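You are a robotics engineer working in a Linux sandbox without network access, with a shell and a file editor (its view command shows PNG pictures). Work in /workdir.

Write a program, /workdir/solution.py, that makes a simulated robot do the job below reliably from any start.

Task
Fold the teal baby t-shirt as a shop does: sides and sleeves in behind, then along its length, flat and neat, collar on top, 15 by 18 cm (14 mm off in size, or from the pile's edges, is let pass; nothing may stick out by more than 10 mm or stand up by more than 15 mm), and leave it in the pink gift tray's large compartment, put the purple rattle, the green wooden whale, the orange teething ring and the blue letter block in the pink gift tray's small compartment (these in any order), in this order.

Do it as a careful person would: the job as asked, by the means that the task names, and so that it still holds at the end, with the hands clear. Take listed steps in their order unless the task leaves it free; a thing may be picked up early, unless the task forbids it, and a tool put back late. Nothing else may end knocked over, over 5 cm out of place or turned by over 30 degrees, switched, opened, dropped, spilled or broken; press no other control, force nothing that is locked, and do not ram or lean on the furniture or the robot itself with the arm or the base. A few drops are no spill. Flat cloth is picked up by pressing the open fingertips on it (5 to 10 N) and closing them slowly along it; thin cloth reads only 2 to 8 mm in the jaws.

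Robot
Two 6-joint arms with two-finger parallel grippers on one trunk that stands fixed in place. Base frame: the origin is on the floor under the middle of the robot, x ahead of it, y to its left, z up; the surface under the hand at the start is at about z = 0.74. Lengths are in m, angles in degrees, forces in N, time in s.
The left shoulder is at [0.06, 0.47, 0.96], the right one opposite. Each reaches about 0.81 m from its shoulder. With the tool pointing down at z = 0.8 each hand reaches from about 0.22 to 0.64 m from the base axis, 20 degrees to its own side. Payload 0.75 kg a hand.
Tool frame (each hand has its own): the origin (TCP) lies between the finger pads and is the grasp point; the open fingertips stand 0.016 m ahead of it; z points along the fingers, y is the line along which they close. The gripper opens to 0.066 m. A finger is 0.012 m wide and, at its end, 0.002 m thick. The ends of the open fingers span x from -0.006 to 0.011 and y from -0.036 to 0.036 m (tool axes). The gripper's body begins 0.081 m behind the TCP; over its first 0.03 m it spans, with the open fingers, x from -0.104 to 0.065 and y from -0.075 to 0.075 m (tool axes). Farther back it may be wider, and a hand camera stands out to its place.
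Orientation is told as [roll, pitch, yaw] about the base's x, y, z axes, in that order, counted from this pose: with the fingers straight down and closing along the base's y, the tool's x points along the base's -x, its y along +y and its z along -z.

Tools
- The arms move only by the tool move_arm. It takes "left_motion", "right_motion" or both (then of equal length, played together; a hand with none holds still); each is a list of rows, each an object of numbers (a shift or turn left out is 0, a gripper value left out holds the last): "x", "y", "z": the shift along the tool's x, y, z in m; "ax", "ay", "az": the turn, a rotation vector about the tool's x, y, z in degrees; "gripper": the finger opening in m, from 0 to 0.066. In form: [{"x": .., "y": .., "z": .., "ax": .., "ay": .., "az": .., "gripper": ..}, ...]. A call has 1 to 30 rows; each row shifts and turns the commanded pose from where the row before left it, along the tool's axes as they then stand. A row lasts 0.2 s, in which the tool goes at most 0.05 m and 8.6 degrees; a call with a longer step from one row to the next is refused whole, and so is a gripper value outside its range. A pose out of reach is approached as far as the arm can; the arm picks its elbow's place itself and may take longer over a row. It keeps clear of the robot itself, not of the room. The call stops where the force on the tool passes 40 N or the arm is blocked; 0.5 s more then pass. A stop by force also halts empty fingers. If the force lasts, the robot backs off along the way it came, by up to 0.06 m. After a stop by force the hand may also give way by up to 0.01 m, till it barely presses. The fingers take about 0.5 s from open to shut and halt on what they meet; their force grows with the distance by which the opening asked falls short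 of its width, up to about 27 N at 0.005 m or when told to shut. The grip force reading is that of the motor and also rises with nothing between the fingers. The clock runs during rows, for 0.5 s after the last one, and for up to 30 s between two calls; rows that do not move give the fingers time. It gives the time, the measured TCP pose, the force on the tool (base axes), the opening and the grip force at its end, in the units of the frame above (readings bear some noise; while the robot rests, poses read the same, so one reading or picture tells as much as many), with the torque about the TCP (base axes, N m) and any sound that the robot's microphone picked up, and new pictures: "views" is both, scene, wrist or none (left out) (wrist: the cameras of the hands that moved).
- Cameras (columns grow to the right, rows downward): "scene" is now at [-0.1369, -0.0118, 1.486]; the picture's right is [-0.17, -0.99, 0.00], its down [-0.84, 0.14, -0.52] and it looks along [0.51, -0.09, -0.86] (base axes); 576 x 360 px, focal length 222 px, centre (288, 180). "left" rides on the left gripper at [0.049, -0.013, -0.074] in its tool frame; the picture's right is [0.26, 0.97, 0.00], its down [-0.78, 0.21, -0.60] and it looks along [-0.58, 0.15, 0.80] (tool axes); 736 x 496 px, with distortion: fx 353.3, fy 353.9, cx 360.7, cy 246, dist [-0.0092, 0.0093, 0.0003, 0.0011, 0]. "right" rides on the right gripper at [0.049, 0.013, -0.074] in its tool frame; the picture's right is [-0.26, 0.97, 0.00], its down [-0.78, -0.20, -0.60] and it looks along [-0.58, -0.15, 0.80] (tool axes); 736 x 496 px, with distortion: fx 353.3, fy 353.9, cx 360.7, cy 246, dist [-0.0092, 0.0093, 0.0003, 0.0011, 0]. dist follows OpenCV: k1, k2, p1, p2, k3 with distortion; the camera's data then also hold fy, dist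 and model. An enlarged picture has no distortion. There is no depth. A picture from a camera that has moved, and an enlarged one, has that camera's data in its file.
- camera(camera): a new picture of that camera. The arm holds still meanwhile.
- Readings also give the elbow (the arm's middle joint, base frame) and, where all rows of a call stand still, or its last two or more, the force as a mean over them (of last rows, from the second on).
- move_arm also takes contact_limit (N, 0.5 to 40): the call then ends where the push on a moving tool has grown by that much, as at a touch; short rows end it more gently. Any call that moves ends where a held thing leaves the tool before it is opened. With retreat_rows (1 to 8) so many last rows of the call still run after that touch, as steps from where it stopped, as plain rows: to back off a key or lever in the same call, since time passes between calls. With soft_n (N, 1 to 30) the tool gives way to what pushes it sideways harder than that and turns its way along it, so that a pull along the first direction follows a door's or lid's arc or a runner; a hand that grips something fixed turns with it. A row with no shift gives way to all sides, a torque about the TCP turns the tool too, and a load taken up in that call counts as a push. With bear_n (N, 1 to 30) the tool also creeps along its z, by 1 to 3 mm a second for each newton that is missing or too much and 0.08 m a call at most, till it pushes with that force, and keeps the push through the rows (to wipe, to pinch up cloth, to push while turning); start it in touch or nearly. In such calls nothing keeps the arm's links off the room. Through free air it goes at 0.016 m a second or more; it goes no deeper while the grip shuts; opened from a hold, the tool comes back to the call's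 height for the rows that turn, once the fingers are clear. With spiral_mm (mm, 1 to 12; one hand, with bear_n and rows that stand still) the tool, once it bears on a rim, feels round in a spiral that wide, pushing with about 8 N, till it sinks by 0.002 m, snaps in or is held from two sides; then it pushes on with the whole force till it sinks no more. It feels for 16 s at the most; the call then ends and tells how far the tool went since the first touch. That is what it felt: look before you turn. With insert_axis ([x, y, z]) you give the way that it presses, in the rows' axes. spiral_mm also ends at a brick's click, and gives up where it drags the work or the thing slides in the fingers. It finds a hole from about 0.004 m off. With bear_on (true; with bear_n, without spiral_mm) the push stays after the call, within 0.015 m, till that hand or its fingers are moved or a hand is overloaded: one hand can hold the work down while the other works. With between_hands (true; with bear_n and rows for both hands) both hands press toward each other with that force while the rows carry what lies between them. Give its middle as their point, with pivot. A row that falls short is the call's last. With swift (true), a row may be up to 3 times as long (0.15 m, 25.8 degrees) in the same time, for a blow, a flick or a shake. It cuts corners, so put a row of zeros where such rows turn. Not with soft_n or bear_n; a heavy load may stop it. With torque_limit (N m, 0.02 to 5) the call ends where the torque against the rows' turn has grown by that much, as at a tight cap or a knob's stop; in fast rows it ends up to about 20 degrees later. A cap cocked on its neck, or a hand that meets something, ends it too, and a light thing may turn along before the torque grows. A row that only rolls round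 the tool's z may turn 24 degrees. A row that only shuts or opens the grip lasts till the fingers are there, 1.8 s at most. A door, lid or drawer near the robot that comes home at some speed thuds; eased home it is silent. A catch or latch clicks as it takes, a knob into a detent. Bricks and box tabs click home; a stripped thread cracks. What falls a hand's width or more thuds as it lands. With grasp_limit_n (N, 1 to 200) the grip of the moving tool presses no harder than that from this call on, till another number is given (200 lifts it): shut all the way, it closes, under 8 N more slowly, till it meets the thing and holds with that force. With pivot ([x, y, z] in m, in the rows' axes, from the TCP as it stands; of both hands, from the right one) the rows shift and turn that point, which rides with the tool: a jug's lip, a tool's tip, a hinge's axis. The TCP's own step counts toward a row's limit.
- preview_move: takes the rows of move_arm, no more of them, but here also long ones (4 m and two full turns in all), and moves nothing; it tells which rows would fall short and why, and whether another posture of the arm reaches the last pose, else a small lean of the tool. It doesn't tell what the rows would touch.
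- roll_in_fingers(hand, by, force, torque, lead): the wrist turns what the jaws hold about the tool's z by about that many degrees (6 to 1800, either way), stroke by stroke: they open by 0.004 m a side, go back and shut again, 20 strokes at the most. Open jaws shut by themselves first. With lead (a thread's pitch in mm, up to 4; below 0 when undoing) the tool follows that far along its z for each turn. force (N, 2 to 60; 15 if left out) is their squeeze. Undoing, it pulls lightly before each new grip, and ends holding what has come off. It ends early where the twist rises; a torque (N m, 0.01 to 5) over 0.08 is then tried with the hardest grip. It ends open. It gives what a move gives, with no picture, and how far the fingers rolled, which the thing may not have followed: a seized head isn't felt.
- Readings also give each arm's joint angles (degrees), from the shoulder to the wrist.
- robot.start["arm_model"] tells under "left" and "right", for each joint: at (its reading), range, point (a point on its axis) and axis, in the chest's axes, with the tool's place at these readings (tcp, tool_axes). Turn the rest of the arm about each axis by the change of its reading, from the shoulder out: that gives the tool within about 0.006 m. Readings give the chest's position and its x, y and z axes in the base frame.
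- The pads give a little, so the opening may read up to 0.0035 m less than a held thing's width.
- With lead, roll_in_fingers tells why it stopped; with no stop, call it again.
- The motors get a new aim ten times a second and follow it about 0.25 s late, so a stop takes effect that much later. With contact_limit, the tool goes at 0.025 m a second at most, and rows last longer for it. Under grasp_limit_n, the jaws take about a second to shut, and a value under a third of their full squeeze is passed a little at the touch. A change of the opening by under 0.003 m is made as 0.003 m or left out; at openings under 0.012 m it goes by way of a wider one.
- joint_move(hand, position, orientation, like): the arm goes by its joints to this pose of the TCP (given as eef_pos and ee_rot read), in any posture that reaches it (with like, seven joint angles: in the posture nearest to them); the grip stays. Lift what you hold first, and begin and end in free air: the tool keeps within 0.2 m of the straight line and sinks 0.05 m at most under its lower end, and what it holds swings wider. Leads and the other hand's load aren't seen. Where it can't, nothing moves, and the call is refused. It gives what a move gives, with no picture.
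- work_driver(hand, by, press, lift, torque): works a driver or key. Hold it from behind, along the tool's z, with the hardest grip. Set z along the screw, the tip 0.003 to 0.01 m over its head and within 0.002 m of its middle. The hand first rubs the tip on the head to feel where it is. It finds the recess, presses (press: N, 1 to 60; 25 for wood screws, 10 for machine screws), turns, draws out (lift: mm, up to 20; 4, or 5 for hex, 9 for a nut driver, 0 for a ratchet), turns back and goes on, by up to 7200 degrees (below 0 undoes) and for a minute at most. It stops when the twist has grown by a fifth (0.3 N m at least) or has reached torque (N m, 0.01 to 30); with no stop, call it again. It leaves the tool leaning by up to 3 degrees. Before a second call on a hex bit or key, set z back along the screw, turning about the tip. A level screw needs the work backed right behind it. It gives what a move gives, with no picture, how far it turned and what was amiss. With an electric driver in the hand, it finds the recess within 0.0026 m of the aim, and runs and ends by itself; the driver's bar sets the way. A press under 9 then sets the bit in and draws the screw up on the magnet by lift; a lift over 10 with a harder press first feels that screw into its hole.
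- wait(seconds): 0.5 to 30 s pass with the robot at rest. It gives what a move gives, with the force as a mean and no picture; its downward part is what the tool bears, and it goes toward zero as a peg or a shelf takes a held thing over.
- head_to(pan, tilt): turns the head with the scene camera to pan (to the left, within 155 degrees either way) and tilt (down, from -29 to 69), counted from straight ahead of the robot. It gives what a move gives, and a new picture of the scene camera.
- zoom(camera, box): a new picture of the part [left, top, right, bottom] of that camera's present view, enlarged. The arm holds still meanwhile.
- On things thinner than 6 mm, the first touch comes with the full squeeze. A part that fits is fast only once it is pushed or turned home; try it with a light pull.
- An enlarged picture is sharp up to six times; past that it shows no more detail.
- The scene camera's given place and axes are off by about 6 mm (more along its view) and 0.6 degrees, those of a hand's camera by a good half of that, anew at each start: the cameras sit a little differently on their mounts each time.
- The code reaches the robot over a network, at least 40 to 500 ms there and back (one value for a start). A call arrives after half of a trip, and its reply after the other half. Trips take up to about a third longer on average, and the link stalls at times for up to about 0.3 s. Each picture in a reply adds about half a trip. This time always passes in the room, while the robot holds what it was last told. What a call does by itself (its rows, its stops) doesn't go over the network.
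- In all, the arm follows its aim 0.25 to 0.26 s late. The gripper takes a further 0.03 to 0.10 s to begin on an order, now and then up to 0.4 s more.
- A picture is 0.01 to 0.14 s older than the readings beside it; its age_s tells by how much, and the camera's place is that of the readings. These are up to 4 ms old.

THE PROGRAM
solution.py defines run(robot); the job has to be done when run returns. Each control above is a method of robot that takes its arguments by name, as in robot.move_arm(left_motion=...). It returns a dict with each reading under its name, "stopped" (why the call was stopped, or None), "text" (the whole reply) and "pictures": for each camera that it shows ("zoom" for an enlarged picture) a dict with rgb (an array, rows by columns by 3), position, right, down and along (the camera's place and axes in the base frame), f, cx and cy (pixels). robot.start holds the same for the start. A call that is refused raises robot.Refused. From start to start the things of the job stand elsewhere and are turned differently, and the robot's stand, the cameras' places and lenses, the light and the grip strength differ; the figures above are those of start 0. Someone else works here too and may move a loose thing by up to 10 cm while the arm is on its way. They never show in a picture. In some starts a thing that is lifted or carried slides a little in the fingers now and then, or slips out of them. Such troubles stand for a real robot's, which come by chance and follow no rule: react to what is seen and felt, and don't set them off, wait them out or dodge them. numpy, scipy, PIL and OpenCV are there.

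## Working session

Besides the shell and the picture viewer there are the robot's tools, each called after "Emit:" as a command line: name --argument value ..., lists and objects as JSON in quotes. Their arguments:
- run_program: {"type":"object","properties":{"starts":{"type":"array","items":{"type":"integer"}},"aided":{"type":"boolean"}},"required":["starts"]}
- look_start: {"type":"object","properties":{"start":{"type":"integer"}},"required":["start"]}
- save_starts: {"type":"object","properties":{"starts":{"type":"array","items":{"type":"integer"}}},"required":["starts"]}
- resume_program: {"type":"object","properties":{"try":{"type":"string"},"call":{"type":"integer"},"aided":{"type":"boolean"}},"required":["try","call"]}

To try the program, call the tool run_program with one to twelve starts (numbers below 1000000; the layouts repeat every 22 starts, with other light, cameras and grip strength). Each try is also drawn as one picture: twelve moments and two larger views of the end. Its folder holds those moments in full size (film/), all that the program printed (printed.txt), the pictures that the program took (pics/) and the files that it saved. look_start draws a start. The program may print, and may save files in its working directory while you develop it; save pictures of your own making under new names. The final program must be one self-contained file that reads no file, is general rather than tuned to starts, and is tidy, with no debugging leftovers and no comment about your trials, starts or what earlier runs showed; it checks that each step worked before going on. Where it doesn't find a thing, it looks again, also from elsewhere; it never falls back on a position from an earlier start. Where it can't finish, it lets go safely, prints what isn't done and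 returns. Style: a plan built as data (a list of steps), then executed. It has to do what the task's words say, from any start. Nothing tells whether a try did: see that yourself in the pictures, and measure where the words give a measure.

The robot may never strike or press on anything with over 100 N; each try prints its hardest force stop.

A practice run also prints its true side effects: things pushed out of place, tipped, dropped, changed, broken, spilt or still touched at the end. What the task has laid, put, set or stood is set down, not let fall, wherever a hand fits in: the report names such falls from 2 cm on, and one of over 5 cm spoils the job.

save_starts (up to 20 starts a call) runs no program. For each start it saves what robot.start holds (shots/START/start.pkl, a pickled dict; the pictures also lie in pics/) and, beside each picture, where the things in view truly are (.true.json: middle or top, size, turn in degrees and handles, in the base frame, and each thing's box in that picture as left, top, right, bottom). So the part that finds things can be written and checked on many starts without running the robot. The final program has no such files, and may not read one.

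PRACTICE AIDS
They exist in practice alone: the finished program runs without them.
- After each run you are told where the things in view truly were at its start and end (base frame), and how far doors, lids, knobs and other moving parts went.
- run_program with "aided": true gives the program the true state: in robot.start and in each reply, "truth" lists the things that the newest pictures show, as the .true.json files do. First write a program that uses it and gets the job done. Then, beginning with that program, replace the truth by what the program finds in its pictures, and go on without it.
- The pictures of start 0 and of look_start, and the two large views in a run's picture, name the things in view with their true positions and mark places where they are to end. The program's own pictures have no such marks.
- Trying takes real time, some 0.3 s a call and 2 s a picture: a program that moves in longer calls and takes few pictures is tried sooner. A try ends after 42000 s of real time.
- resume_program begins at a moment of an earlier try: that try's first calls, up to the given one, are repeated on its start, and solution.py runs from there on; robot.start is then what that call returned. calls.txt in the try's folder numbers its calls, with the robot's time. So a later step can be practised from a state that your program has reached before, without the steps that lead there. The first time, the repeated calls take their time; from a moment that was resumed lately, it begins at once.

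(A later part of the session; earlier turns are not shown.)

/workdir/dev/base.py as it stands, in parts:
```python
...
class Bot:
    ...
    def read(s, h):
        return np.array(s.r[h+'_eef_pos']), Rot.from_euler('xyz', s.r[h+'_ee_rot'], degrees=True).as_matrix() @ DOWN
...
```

View /workdir/tmp/a.png

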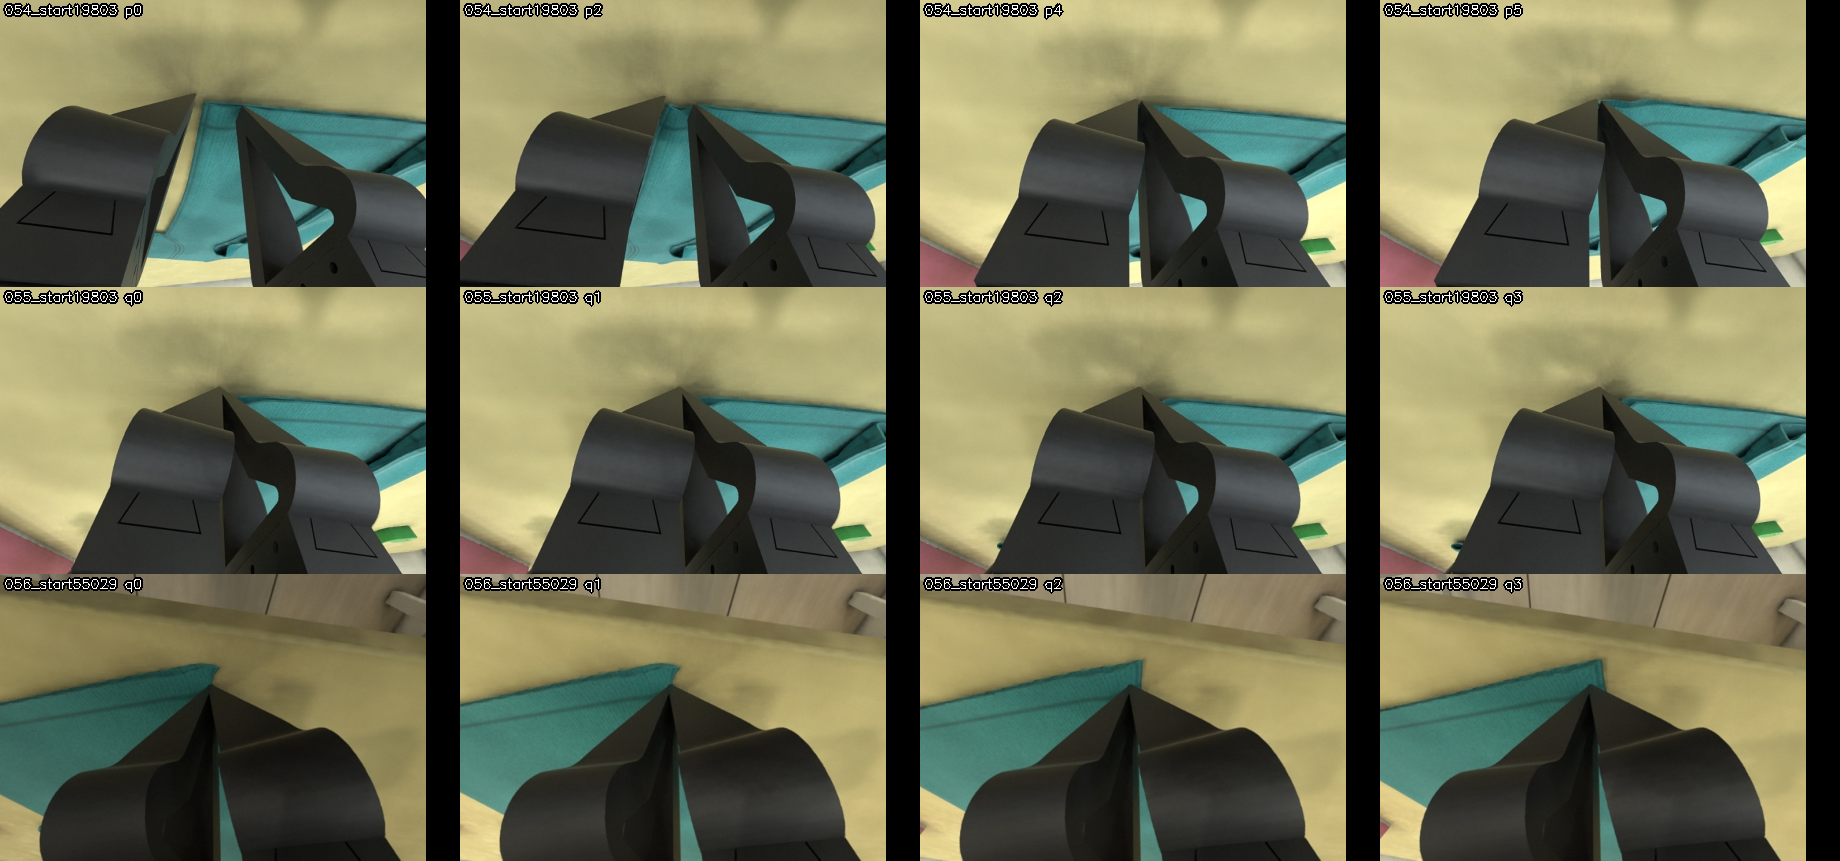

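```bash
cd /workdir && python3 - <<'E'
import re,glob,numpy as np
def nums(s): return [float(x) for x in re.findall(r'-?\d+\.?\d*',s)]
def tr(l):
    a=nums(l.split('own')[1]); return np.array(a[:12]).reshape(4,3), np.array(a[12:14])
rows=[]
for d in sorted(glob.glob('runs/036*')+glob.glob('runs/037*')+glob.glob('runs/041*')+glob.glob('runs/052*')):
    t=open(d+'/log.txt').read()
    if 'STEP square' not in t and 'STEP tuck' not in t: continue
    s=t.split('STEP fold the shirt along')[-1]; L=[l for l in s.split('\n') if l.startswith('#')]
    T=[l for l in L if 'truth top' in l]; P=[nums(l)[3]*1000 for l in L if l.startswith('# pack')]
    k=[i for i,l in enumerate(T) if float(l.split()[3])>0.80]
    hn=lambda l:(tr(l)[0][:2,0].mean()-tr(l)[1][0])
    r=[hn(T[0]),hn(T[1]),hn(T[k[0]-1]),-hn(T[k[-1]+1]),-hn(T[k[-1]+2]),-hn(T[-1]),P[0],P[-1]]
    rows.append(r); print(d[5:].replace('start',''),*['%4.0f'%x for x in r],end=' |\n' if len(rows)%2==0 else ' | ')
R=np.array(rows); print('\nlaid,released,before lift,in,after in,final,len0,len1'); print(R.mean(0).round(1)); print(R.std(0).round(1)); print(np.corrcoef(R.T)[5].round(2))
E
```

```text
037_200    8   22   22   -6   -6   -6  181  181 | 037_201    6   16   16  -10   -9  -10  184  181 |
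037_203   12   26   26   -4   -4   -4  181  178 | 037_204   16   18   18   -2   -1   -1  174  175 |
037_205   15   20   20   -2   -2   -2  178  176 | 037_206   14   21   21    8    8    8  184  182 |
037_209    5   13   12   -6   -5   -4  179  178 | 037_212    3   26   23    3    4    4  178  178 |
041_222   12   30   30   -0   -1   -0  185  182 | 041_224    3   28   29    5    4    4  176  178 |
041_227   14   15   16   -0   -2   -2  178  181 | 041_229    9   28   29  -12  -12  -12  178  176 |
041_230    8   26   24    1    1    0  178  175 | 041_232    5    8    6  -18  -19  -20  181  178 |
041_233    5   29   28   -0   -2   -2  180  180 | 041_235    7   33   31    6    6    6  181  184 |
052_27166    2   14   14  -15  -16  -14  178  179 | 
laid,released,before lift,in,after in,final,len0,len1
[  8.5  22.   21.4  -2.9  -3.2  -3.2 179.6 178.9]
[4.5 6.8 7.  7.2 7.2 7.1 2.8 2.6]
[ 0.29  0.59  0.59  0.99  0.99  1.   -0.01  0.25]
```

```bash
cd /workdir && cmp solution.py dev/final_053.py && echo same && wc solution.py && ls && ls dev | head -80
```

```text
same
 1556  8821 72356 solution.py
dev
pics
runs
shots
solution.py
start0
tmp
an1.py
an10.py
an11.py
an12.py
an13.py
an2.py
an20.py
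an21.py
an3.py
an4.py
an5.py
an6.py
an7.py
an8.py
an9.py
base.py
cloth.py
cloth_025.py
cloth_036.py
cloth_038.py
cloth_044.py
cloth_old.py
core.py
core_036.py
core_038.py
core_old.py
e1.py
e10.py
e11.py
e12.py
e13.py
e14.py
e2.py
e3.py
e4.py
e5.py
e6.py
e7.py
e8.py
e9.py
final.sh
final_044.py
final_053.py
hm.py
job.py
job_025.py
job_031.py
job_032.py
job_034.py
job_036.py
job_038.py
job_044.py
judge.py
lg.sh
load.py
mk.sh
names.py
ortho.py
ph.py
sheet.py
show.sh
sk.py
stages.py
t1.py
t2.py
t3.py
things.py
x0.py
x1.py
x2.py
```

```bash
cd /workdir && sed -n 1,420p solution.py
```

```text
"""Fold a baby t-shirt as a shop does, lay it in the gift tray's large compartment and put four toys in the small one.

The job is the list PLAN at the end of this file. Each of its steps is done, checked in a picture and, if need be,
done again.
"""
import re
from dataclasses import dataclass, field
from itertools import product

import cv2
import numpy as np
from scipy.optimize import least_squares
from scipy.spatial.transform import Rotation

# ---------------------------------------------------------------- geometry

TABLE = 0.74                    # height of the table top
CLOTH = TABLE + 0.004           # height of the flat shirt's edge
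UP = np.array([0.0, 0.0, 1.0])
DOWN = np.diag([-1.0, 1.0, -1.0])   # tool axes with the fingers straight down
HANDS = ("left", "right")
SIDE = {"left": 1, "right": -1}
OTHER = {"left": "right", "right": "left"}


class Failure(Exception):
    """A step could not be done."""


def vec(*values):
    return np.array(values, float)


def turn(rotvec):
    return Rotation.from_rotvec(rotvec).as_matrix()


def rotvec(matrix):
    return Rotation.from_matrix(matrix).as_rotvec()


def orient(heading, tilt=0.0, roll=0.0):
    """Tool axes: fingers down, leaning by tilt toward heading, closing across it."""
    return Rotation.from_euler("ZYX", [heading, -tilt, roll], degrees=True).as_matrix() @ DOWN


def unit(degrees):
    return vec(np.cos(np.radians(degrees)), np.sin(np.radians(degrees)), 0.0)


def bearing(direction):
    return np.degrees(np.arctan2(direction[1], direction[0]))


def wrap(angle, period=360.0):
    return (angle + period / 2) % period - period / 2


class Frame:
    """A place on the table: u runs along the angle, v to its left."""

    def __init__(self, x, y, angle):
        self.origin, self.angle = vec(x, y, TABLE), angle
        self.u, self.v = unit(angle), unit(angle + 90)

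    def at(self, u, v, height=0.0):
        return self.origin + u * self.u + v * self.v + height * UP

    def carry(self, points):
        """The base coordinates of points given as rows of u, v and, if they have one, height."""
        return self.origin + points @ np.stack([self.u, self.v, UP])[:points.shape[1]]

    def local(self, points):
        offset = np.asarray(points)[..., :2] - self.origin[:2]
        return np.stack([offset @ self.u[:2], offset @ self.v[:2]], -1)

    def toward(self, goal, share):
        return Frame(*(self.origin + share * (goal.origin - self.origin))[:2],
                     self.angle + share * wrap(goal.angle - self.angle))

    def near(self, other, distance, angle):
        return np.linalg.norm(self.origin - other.origin) < distance and abs(wrap(self.angle - other.angle)) < angle


def outline_distance(points, polygon):
    """Signed distance of 2D points from a closed polygon."""
    edge = np.roll(polygon, -1, 0) - polygon
    offset = points[:, None] - polygon
    share = np.clip((offset * edge).sum(-1) / (edge * edge).sum(-1), 0, 1)
    offset = offset - share[..., None] * edge
    distance = np.hypot(offset[..., 0], offset[..., 1])
    rows, nearest = np.arange(len(points)), distance.argmin(1)
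    edge, offset = edge[nearest], offset[rows, nearest]
    return distance[rows, nearest] * np.sign(edge[:, 0] * offset[:, 1] - edge[:, 1] * offset[:, 0])


# -------------------------------------------------------------- kinematics

UPPER_ARM, FOREARM, HAND = 0.3059, 0.3, 0.216   # HAND: wrist to fingertips
TIP = 0.016                                     # fingertips ahead of the TCP
TOOL_IN_WRIST = np.array([[0.0, 0, 1], [0, 1, 0], [-1, 0, 0]])
STIFFNESS = vec(60, 265, 227, 14, 40, 14)       # of the joints, N m per radian
BODY = np.array([(0.065, 0, -0.097), (-0.104, 0, -0.097), (0, 0.085, -0.097), (0, -0.085, -0.097)])
ROBOT_FRONT, ROOM_LEFT = 0.177, 0.66            # the gripper's body stays between these


class Arm:
    """One arm. A pose is (middle of the fingertips, tool axes)."""

    def __init__(self, name, reply):
        self.name = name
        self.shoulder = vec(*reply["chest position"]) + vec(*reply["arm_model"][name]["point"][1])
        self.errors = np.zeros(12)          # joint zeros, camera shift, camera turn
        self.command = self.reading(reply)  # as the motors count it
        self.trim = np.zeros(3)             # added to every aim, against friction and sag
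        self.aim = self.command
        self.exact = True                   # whether the command is known exactly
        self.shut = False                   # whether the jaws are told to shut

    def follow(self, command, reply, cut_short):
        """Keep track of a move: its last command or, if it was cut short, where the arm has got to."""
        self.command = self.reading(reply) if cut_short else command
        if cut_short:
            self.trim, self.exact = np.zeros(3), False
        tip, axes = self.true(self.command)
        self.aim = tip - self.trim, axes

    def reading(self, reply):
        axes = Rotation.from_euler("xyz", reply[self.name + "_ee_rot"], degrees=True).as_matrix() @ DOWN
        return vec(*reply[self.name + "_eef_pos"]) + TIP * axes[:, 2], axes

    def joints(self, pose):
        wrist = pose[0] - HAND * pose[1][:, 2] - self.shoulder
        out, span = np.hypot(wrist[0], wrist[1]), np.linalg.norm(wrist)
        azimuth = np.arctan2(wrist[1], wrist[0])
        cosine = (UPPER_ARM ** 2 + span ** 2 - FOREARM ** 2) / (2 * UPPER_ARM * span)
        upper = np.arctan2(wrist[2], out) + np.arccos(np.clip(cosine, -1, 1))
        fore = np.arctan2(wrist[2] - UPPER_ARM * np.sin(upper), out - UPPER_ARM * np.cos(upper))
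        base = Rotation.from_euler("ZY", [azimuth, -fore]).as_matrix()
        hand = Rotation.from_matrix(base.T @ pose[1] @ TOOL_IN_WRIST.T).as_euler("XYX")
        return vec(azimuth, upper, fore - upper, *hand)

    def pose(self, joints):
        azimuth, upper, fore = joints[0], joints[1], joints[1] + joints[2]
        axes = (Rotation.from_euler("ZY", [azimuth, -fore]) * Rotation.from_euler("XYX", joints[3:])).as_matrix()
        axes = axes @ TOOL_IN_WRIST
        out = UPPER_ARM * np.cos(upper) + FOREARM * np.cos(fore)
        height = UPPER_ARM * np.sin(upper) + FOREARM * np.sin(fore)
        return self.shoulder + vec(out * np.cos(azimuth), out * np.sin(azimuth), height) + HAND * axes[:, 2], axes

    def true(self, read):
        return self.pose(self.joints(read) + self.errors[:6])

    def as_read(self, true):
        return self.pose(self.joints(true) - self.errors[:6])

    def pushing(self, pose, force):
        """The aim at which the soft joints keep the fingertips at the pose while they push with the force."""
        joints = self.joints(pose)
        levers = np.array([self.pose(joints + step)[0] - self.pose(joints)[0] for step in 1e-5 * np.eye(6)]) / 1e-5
        return self.pose(joints + levers @ force / STIFFNESS)

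    def reaches(self, pose):
        if np.linalg.norm(pose[0] - HAND * pose[1][:, 2] - self.shoulder) > 0.583:
            return False
        joints = np.degrees(self.joints(pose))
        return joints[1] > 13.5 and abs(joints[5]) < 170

    def has_room(self, pose, margin=0.0):
        tip, axes = self.as_read(pose)
        body = tip + BODY @ axes.T
        return body[:, 0].min() > ROBOT_FRONT + margin and body[:, 1].max() < ROOM_LEFT

    def leaned(self, tip, axes, toward=None, most=48, give=0.0):
        """The pose with the least further lean that is in reach: toward a heading if that will do, else outward.

        Where no lean will do, the tip may fall short by as much as give."""
        outward = bearing(tip - self.shoulder)
        headings = [outward] if toward is None else [toward, outward]
        for short, heading, lean in product(np.arange(0, give + 0.001, 0.003), headings, range(most + 1)):
            pose = tip - short * unit(outward), turn(np.radians(lean) * unit(heading - 90)) @ axes
            if self.reaches(pose):
                return pose
        raise Failure(f"the {self.name} hand does not reach its place")

    def level(self, tip, heading, most=48, give=0.0):
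        """A pose in reach whose fingers close along the table, across the heading."""
        outward = abs(wrap(bearing(tip - self.shoulder) - heading)) < 90
        return self.leaned(tip, orient(heading), heading if outward else heading + 180, most, give)


# ----------------------------------------------------------------- cameras

class View:
    """A picture with its camera's corrected place and axes."""

    def __init__(self, picture, arm=None, reply=None):
        self.rgb, self.arm = picture["rgb"], arm
        self.focal = vec(picture["f"], picture.get("fy", picture["f"]))
        self.centre = vec(picture["cx"], picture["cy"])
        self.dist = np.array(picture.get("dist", np.zeros(5)), float)
        left, _, right = np.linalg.svd(np.stack([picture["right"], picture["down"], picture["along"]], 1))
        self.given = vec(*picture["position"]), left @ right
        if arm:
            read = arm.reading(reply)
            self.joints = arm.joints(read)
            self.given = read[1].T @ (self.given[0] - read[0]), read[1].T @ self.given[1]
        self.place, self.axes = self.given

    def correct(self, errors):
        """Apply a mount's shift and turn, preceded for a hand camera by the joint zeros."""
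        self.place, self.axes = self.given[0] + errors[-6:-3], turn(errors[-3:]) @ self.given[1]
        if self.arm:
            self.tool = self.arm.pose(self.joints + errors[:6])
            self.place, self.axes = self.tool[0] + self.tool[1] @ self.place, self.tool[1] @ self.axes
        return self

    def rays(self, pixels):
        flat = (np.atleast_2d(pixels) + 0.5 - self.centre) / self.focal
        if self.dist.any():
            flat = cv2.undistortPoints(flat[:, None], np.eye(3), self.dist)[:, 0]
        return np.column_stack([flat, np.ones(len(flat))])

    def meet(self, rays, height):
        rays = rays @ self.axes.T
        return self.place + rays * ((height - self.place[2]) / np.minimum(rays[:, 2], -1e-3))[:, None]

    def points(self, pixels, height):
        return self.meet(self.rays(pixels), height)

    def pixels(self, points):
        local = (np.atleast_2d(points) - self.place) @ self.axes
        flat = local[:, :2] / np.maximum(local[:, 2:], 1e-3)
        radius2 = (flat ** 2).sum(1, keepdims=True)
        return flat * (1 + self.dist[0] * radius2 + self.dist[1] * radius2 ** 2) * self.focal + self.centre - 0.5

    def shares(self):
        """Red, green and blue shares of each pixel, and its brightness."""
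        rgb = cv2.GaussianBlur(self.rgb, (0, 0), 0.8).astype(np.float32)
        total = rgb.sum(-1) + 1
        return rgb[..., 0] / total, rgb[..., 1] / total, rgb[..., 2] / total, total


def box(size):
    return np.ones((size, size), np.uint8)


def cloth_mask(view):
    red, green, blue, total = view.shares()
    mask = (green - red > 0.09) & (blue - red > 0.07) & (abs(green - blue) < 0.085) & (total > 80)
    return cv2.morphologyEx(mask.astype(np.uint8), cv2.MORPH_OPEN, box(3))


def table_mask(view):
    red, green, blue, total = view.shares()
    mask = (red - blue > 0.05) & (green - blue > 0.05) & (abs(red - green) < 0.06) & (total > 170)
    return mask.astype(np.uint8)


def cloth_edge(view, ground=None, count=150, cloth=None):
    """Pixels (to a fraction) where the cloth borders on the ground, by default where the shirt does on the table."""
    cloth = cloth_mask(view) if cloth is None else cloth
    ground = table_mask(view) if ground is None else ground
    outlines = [c[:, 0] for c in cv2.findContours(cloth, cv2.RETR_EXTERNAL, cv2.CHAIN_APPROX_NONE)[0]
                if cv2.contourArea(c) > 300]
    if not outlines:
        return np.zeros((0, 2))
    col, row = np.concatenate(outlines).T
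    beside = cv2.dilate(cv2.erode(ground, box(3)), box(11))
    foreign = cv2.dilate(cv2.erode(1 - (cloth | ground), box(5)), box(13))
    keep = (beside[row, col] > 0) & (foreign[row, col] == 0)
    keep &= (col > 4) & (row > 4) & (col < cloth.shape[1] - 5) & (row < cloth.shape[0] - 5)
    stride = max(1, keep.sum() // count)
    col, row = col[keep][::stride], row[keep][::stride]
    if not len(col):
        return np.zeros((0, 2))
    soft = cv2.GaussianBlur(cloth.astype(np.float32), (0, 0), 2)
    normal = -np.stack([cv2.Sobel(soft, -1, 1, 0)[row, col], cv2.Sobel(soft, -1, 0, 1)[row, col]], -1)
    normal /= np.linalg.norm(normal, axis=1, keepdims=True) + 1e-9
    pixels, steps = np.column_stack([col, row]), np.arange(-3, 4.01, 0.25)
    across = (pixels[:, None] + steps[:, None] * normal[:, None]).astype(np.float32)
    red = cv2.GaussianBlur(view.rgb[..., 0].astype(np.float32), (0, 0), 0.8)
    rise = np.maximum(np.diff(cv2.remap(red, across[..., 0], across[..., 1], cv2.INTER_LINEAR), axis=1), 0) ** 2
    return pixels + normal * (rise @ (steps[1:] - 0.125) / (rise.sum(1) + 1e-9))[:, None]


# The flat shirt's outline: u from the hem to the collar, v to the side.
HALF_SHIRT = np.array([(0.0, 0.1356), (0.2055, 0.1358), (0.1911, 0.1729), (0.2666, 0.2208), (0.2955, 0.1717),
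                       (0.3151, 0.1331), (0.3475, 0.0593), (0.3585, 0.0462), (0.3474, 0.0243)])
SHIRT = np.concatenate([HALF_SHIRT, [(0.3442, 0.0)], HALF_SHIRT[::-1] * [1, -1]])
SHIRT_MIDDLE = 0.183


def fit_outline(points, polygon, guess, within=0.004):
    """The frame in which the polygon fits the points, and the share of points that lie on it."""
    state = vec(*guess.origin[:2], guess.angle)
    for scale in (0.01, within / 4):
        fit = least_squares(lambda s: outline_distance(Frame(*s).local(points), polygon) / scale, state,
                            x_scale=[0.01, 0.01, 3], loss="cauchy", max_nfev=30)
        state = fit.x
    return Frame(*state), np.mean(abs(fit.fun) < 4)


def fingertip_corners(views):
    """The outer corner of each open fingertip: (point in tool axes, pixel) pairs."""
    brightest = np.max([cv2.GaussianBlur(view.rgb, (0, 0), 0.7).max(-1) for view in views], 0).astype(np.float32)
    view, found = views[0], []
    for side in (1, -1):
        corner = vec(0.008, 0.033 * side, 0)
        col, row = np.round(view.pixels(view.tool[0] + view.tool[1] @ corner)[0]).astype(int)
        patch = cv2.resize(brightest[row - 40:row + 40, col - 40:col + 40], None, fx=4, fy=4)
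        dark = patch < (np.percentile(patch, 4) + np.percentile(patch, 50)) / 2
        count, labels, stats, _ = cv2.connectedComponentsWithStats(dark.astype(np.uint8))
        if count > 1:
            rows, cols = np.nonzero(labels == 1 + stats[1:, 4].argmax())
            score = -rows - cols * side * (0.15 if side == SIDE[view.arm.name] else 1.0)
            best = score > score.max() - 2
            found.append((corner, (vec(cols[best].mean(), rows[best].mean()) + 0.5) / 4 - 40.5 + (col, row)))
    return found


# ------------------------------------------------------------------- robot

OPEN = 0.066


def motion_row(before, after):
    """The row of move_arm that leads from a pose to (tip, axes, opening or None)."""
    shift = before[1].T @ (after[0] - TIP * after[1][:, 2] - before[0] + TIP * before[1][:, 2])
    spin = np.degrees(rotvec(before[1].T @ after[1]))
    row = {key: round(float(value), 6) for key, value in zip(("x", "y", "z", "ax", "ay", "az"), (*shift, *spin))}
    return row if after[2] is None else {**row, "gripper": float(after[2])}


class Rig:
    """The robot, moved and read in true base coordinates."""

    def __init__(self, robot):
        self.robot, self.reply = robot, robot.start
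        self.arms = {hand: Arm(hand, robot.start) for hand in HANDS}
        self.scene_errors = np.zeros(6)
        self.scene = View(robot.start["pictures"]["scene"])
        self.trail = []     # the way that the hands have come since the jaws last moved

    def where(self, hand):
        return self.arms[hand].true(self.arms[hand].reading(self.reply))

    def force(self, hand):
        return vec(*self.reply.get(hand + "_mean force", self.reply[hand + "_contact_force"]))

    def opening(self, hand):
        return self.reply[hand + "_opening"]

    def holds(self, hand):
        return self.arms[hand].shut and self.opening(hand) > 0.0002

    def play(self, paths, may_stop=False, **options):
        """Run {hand: [(tip, axes, opening or None), ...]}, a row each. Returns why it stopped, if it may."""
        arms = {hand: self.arms[hand] for hand in paths}
        way = [{hand: pose[:2] for hand, pose in zip(paths, row)} for row in zip(*paths.values())]
        for hand, path in paths.items():
            if path[-1][2] is not None:
                arms[hand].shut, self.trail, way = path[-1][2] == 0, [], way[-1:]
        goals = [{hand: (*arms[hand].as_read((tip + arms[hand].trim, axes)), opening)
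                  for hand, (tip, axes, opening) in zip(paths, row)} for row in zip(*paths.values())]
        shortfalls = 0
        while goals:
            rows = [{hand: arm.command for hand, arm in arms.items()}]
            for goal in goals:
                parts = self.line(rows[-1], goal, 0.046, 8.4)
                rows += [{hand: (*pose[:2], goal[hand][2]) for hand, pose in zip(parts, row)}
                         for row in zip(*parts.values())]
            self.reply = self.robot.move_arm(**options, **{
                hand + "_motion": [motion_row(before[hand], after[hand]) for before, after in zip(rows, rows[1:31])]
                for hand in arms})
            short = dict(re.findall(r"(left|right) hand out of reach\D*(\d+)", self.reply["text"]))
            played = min(30, len(rows) - 1, *map(int, short.values()))
            for hand, arm in arms.items():
                arm.follow(rows[played][hand][:2], self.reply, self.reply["stopped"] or hand in short)
            if self.reply["stopped"]:
                if may_stop:
                    return self.reply["stopped"]
                raise Failure(self.reply["stopped"].split(";")[0])
            goals, shortfalls = rows[played + 1:], shortfalls + bool(short)
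            if shortfalls > 3:
                raise Failure(f"the {' and '.join(short)} hand does not reach its place")
        self.trail += way
        return None

    def can_reach(self, hand, pose):
        """Whether the robot itself finds the pose in reach and clear of its body, with a little to spare."""
        arm = self.arms[hand]
        row = motion_row(arm.command, (*arm.as_read((pose[0] - (0.004, 0, 0), pose[1])), None))
        return "short" not in self.robot.preview_move(**{hand + "_motion": [row]})["text"]

    def synchronise(self, hand):
        """After a move that ended early, give the arm its command afresh as an absolute pose."""
        arm = self.arms[hand]
        if not arm.exact:
            tip, axes = arm.command
            self.reply = self.robot.joint_move(
                hand=hand, position=(tip - TIP * axes[:, 2]).tolist(), like=self.reply[hand + "_joint angles"],
                orientation=Rotation.from_matrix(axes @ DOWN).as_euler("xyz", degrees=True).tolist())
            arm.exact = not self.reply["stopped"]

    def line(self, starts, goals, step=0.035, spin=7.5, opening=None):
        """Straight paths of equal length from starts to goals."""
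        spins = {hand: rotvec(starts[hand][1].T @ goals[hand][1]) for hand in goals}
        rows = int(np.ceil(max(max(np.linalg.norm(goals[hand][0] - starts[hand][0]) / step,
                                   np.degrees(np.linalg.norm(spins[hand])) / spin, 1) for hand in goals)))
        return {hand: [(starts[hand][0] + (goals[hand][0] - starts[hand][0]) * k / rows,
                        starts[hand][1] @ turn(spins[hand] * k / rows), opening) for k in range(1, rows + 1)]
                for hand in goals}

    def go(self, *stages, step=0.035, spin=7.5, opening=None, rest=0, **options):
        """Move through the stages, each {hand: pose}, in straight lines."""
        at = {hand: self.arms[hand].aim for stage in stages for hand in stage}
        paths = {hand: [] for hand in at}
        for stage in stages:
            for hand, path in self.line(at, {**at, **stage}, step, spin, opening).items():
```

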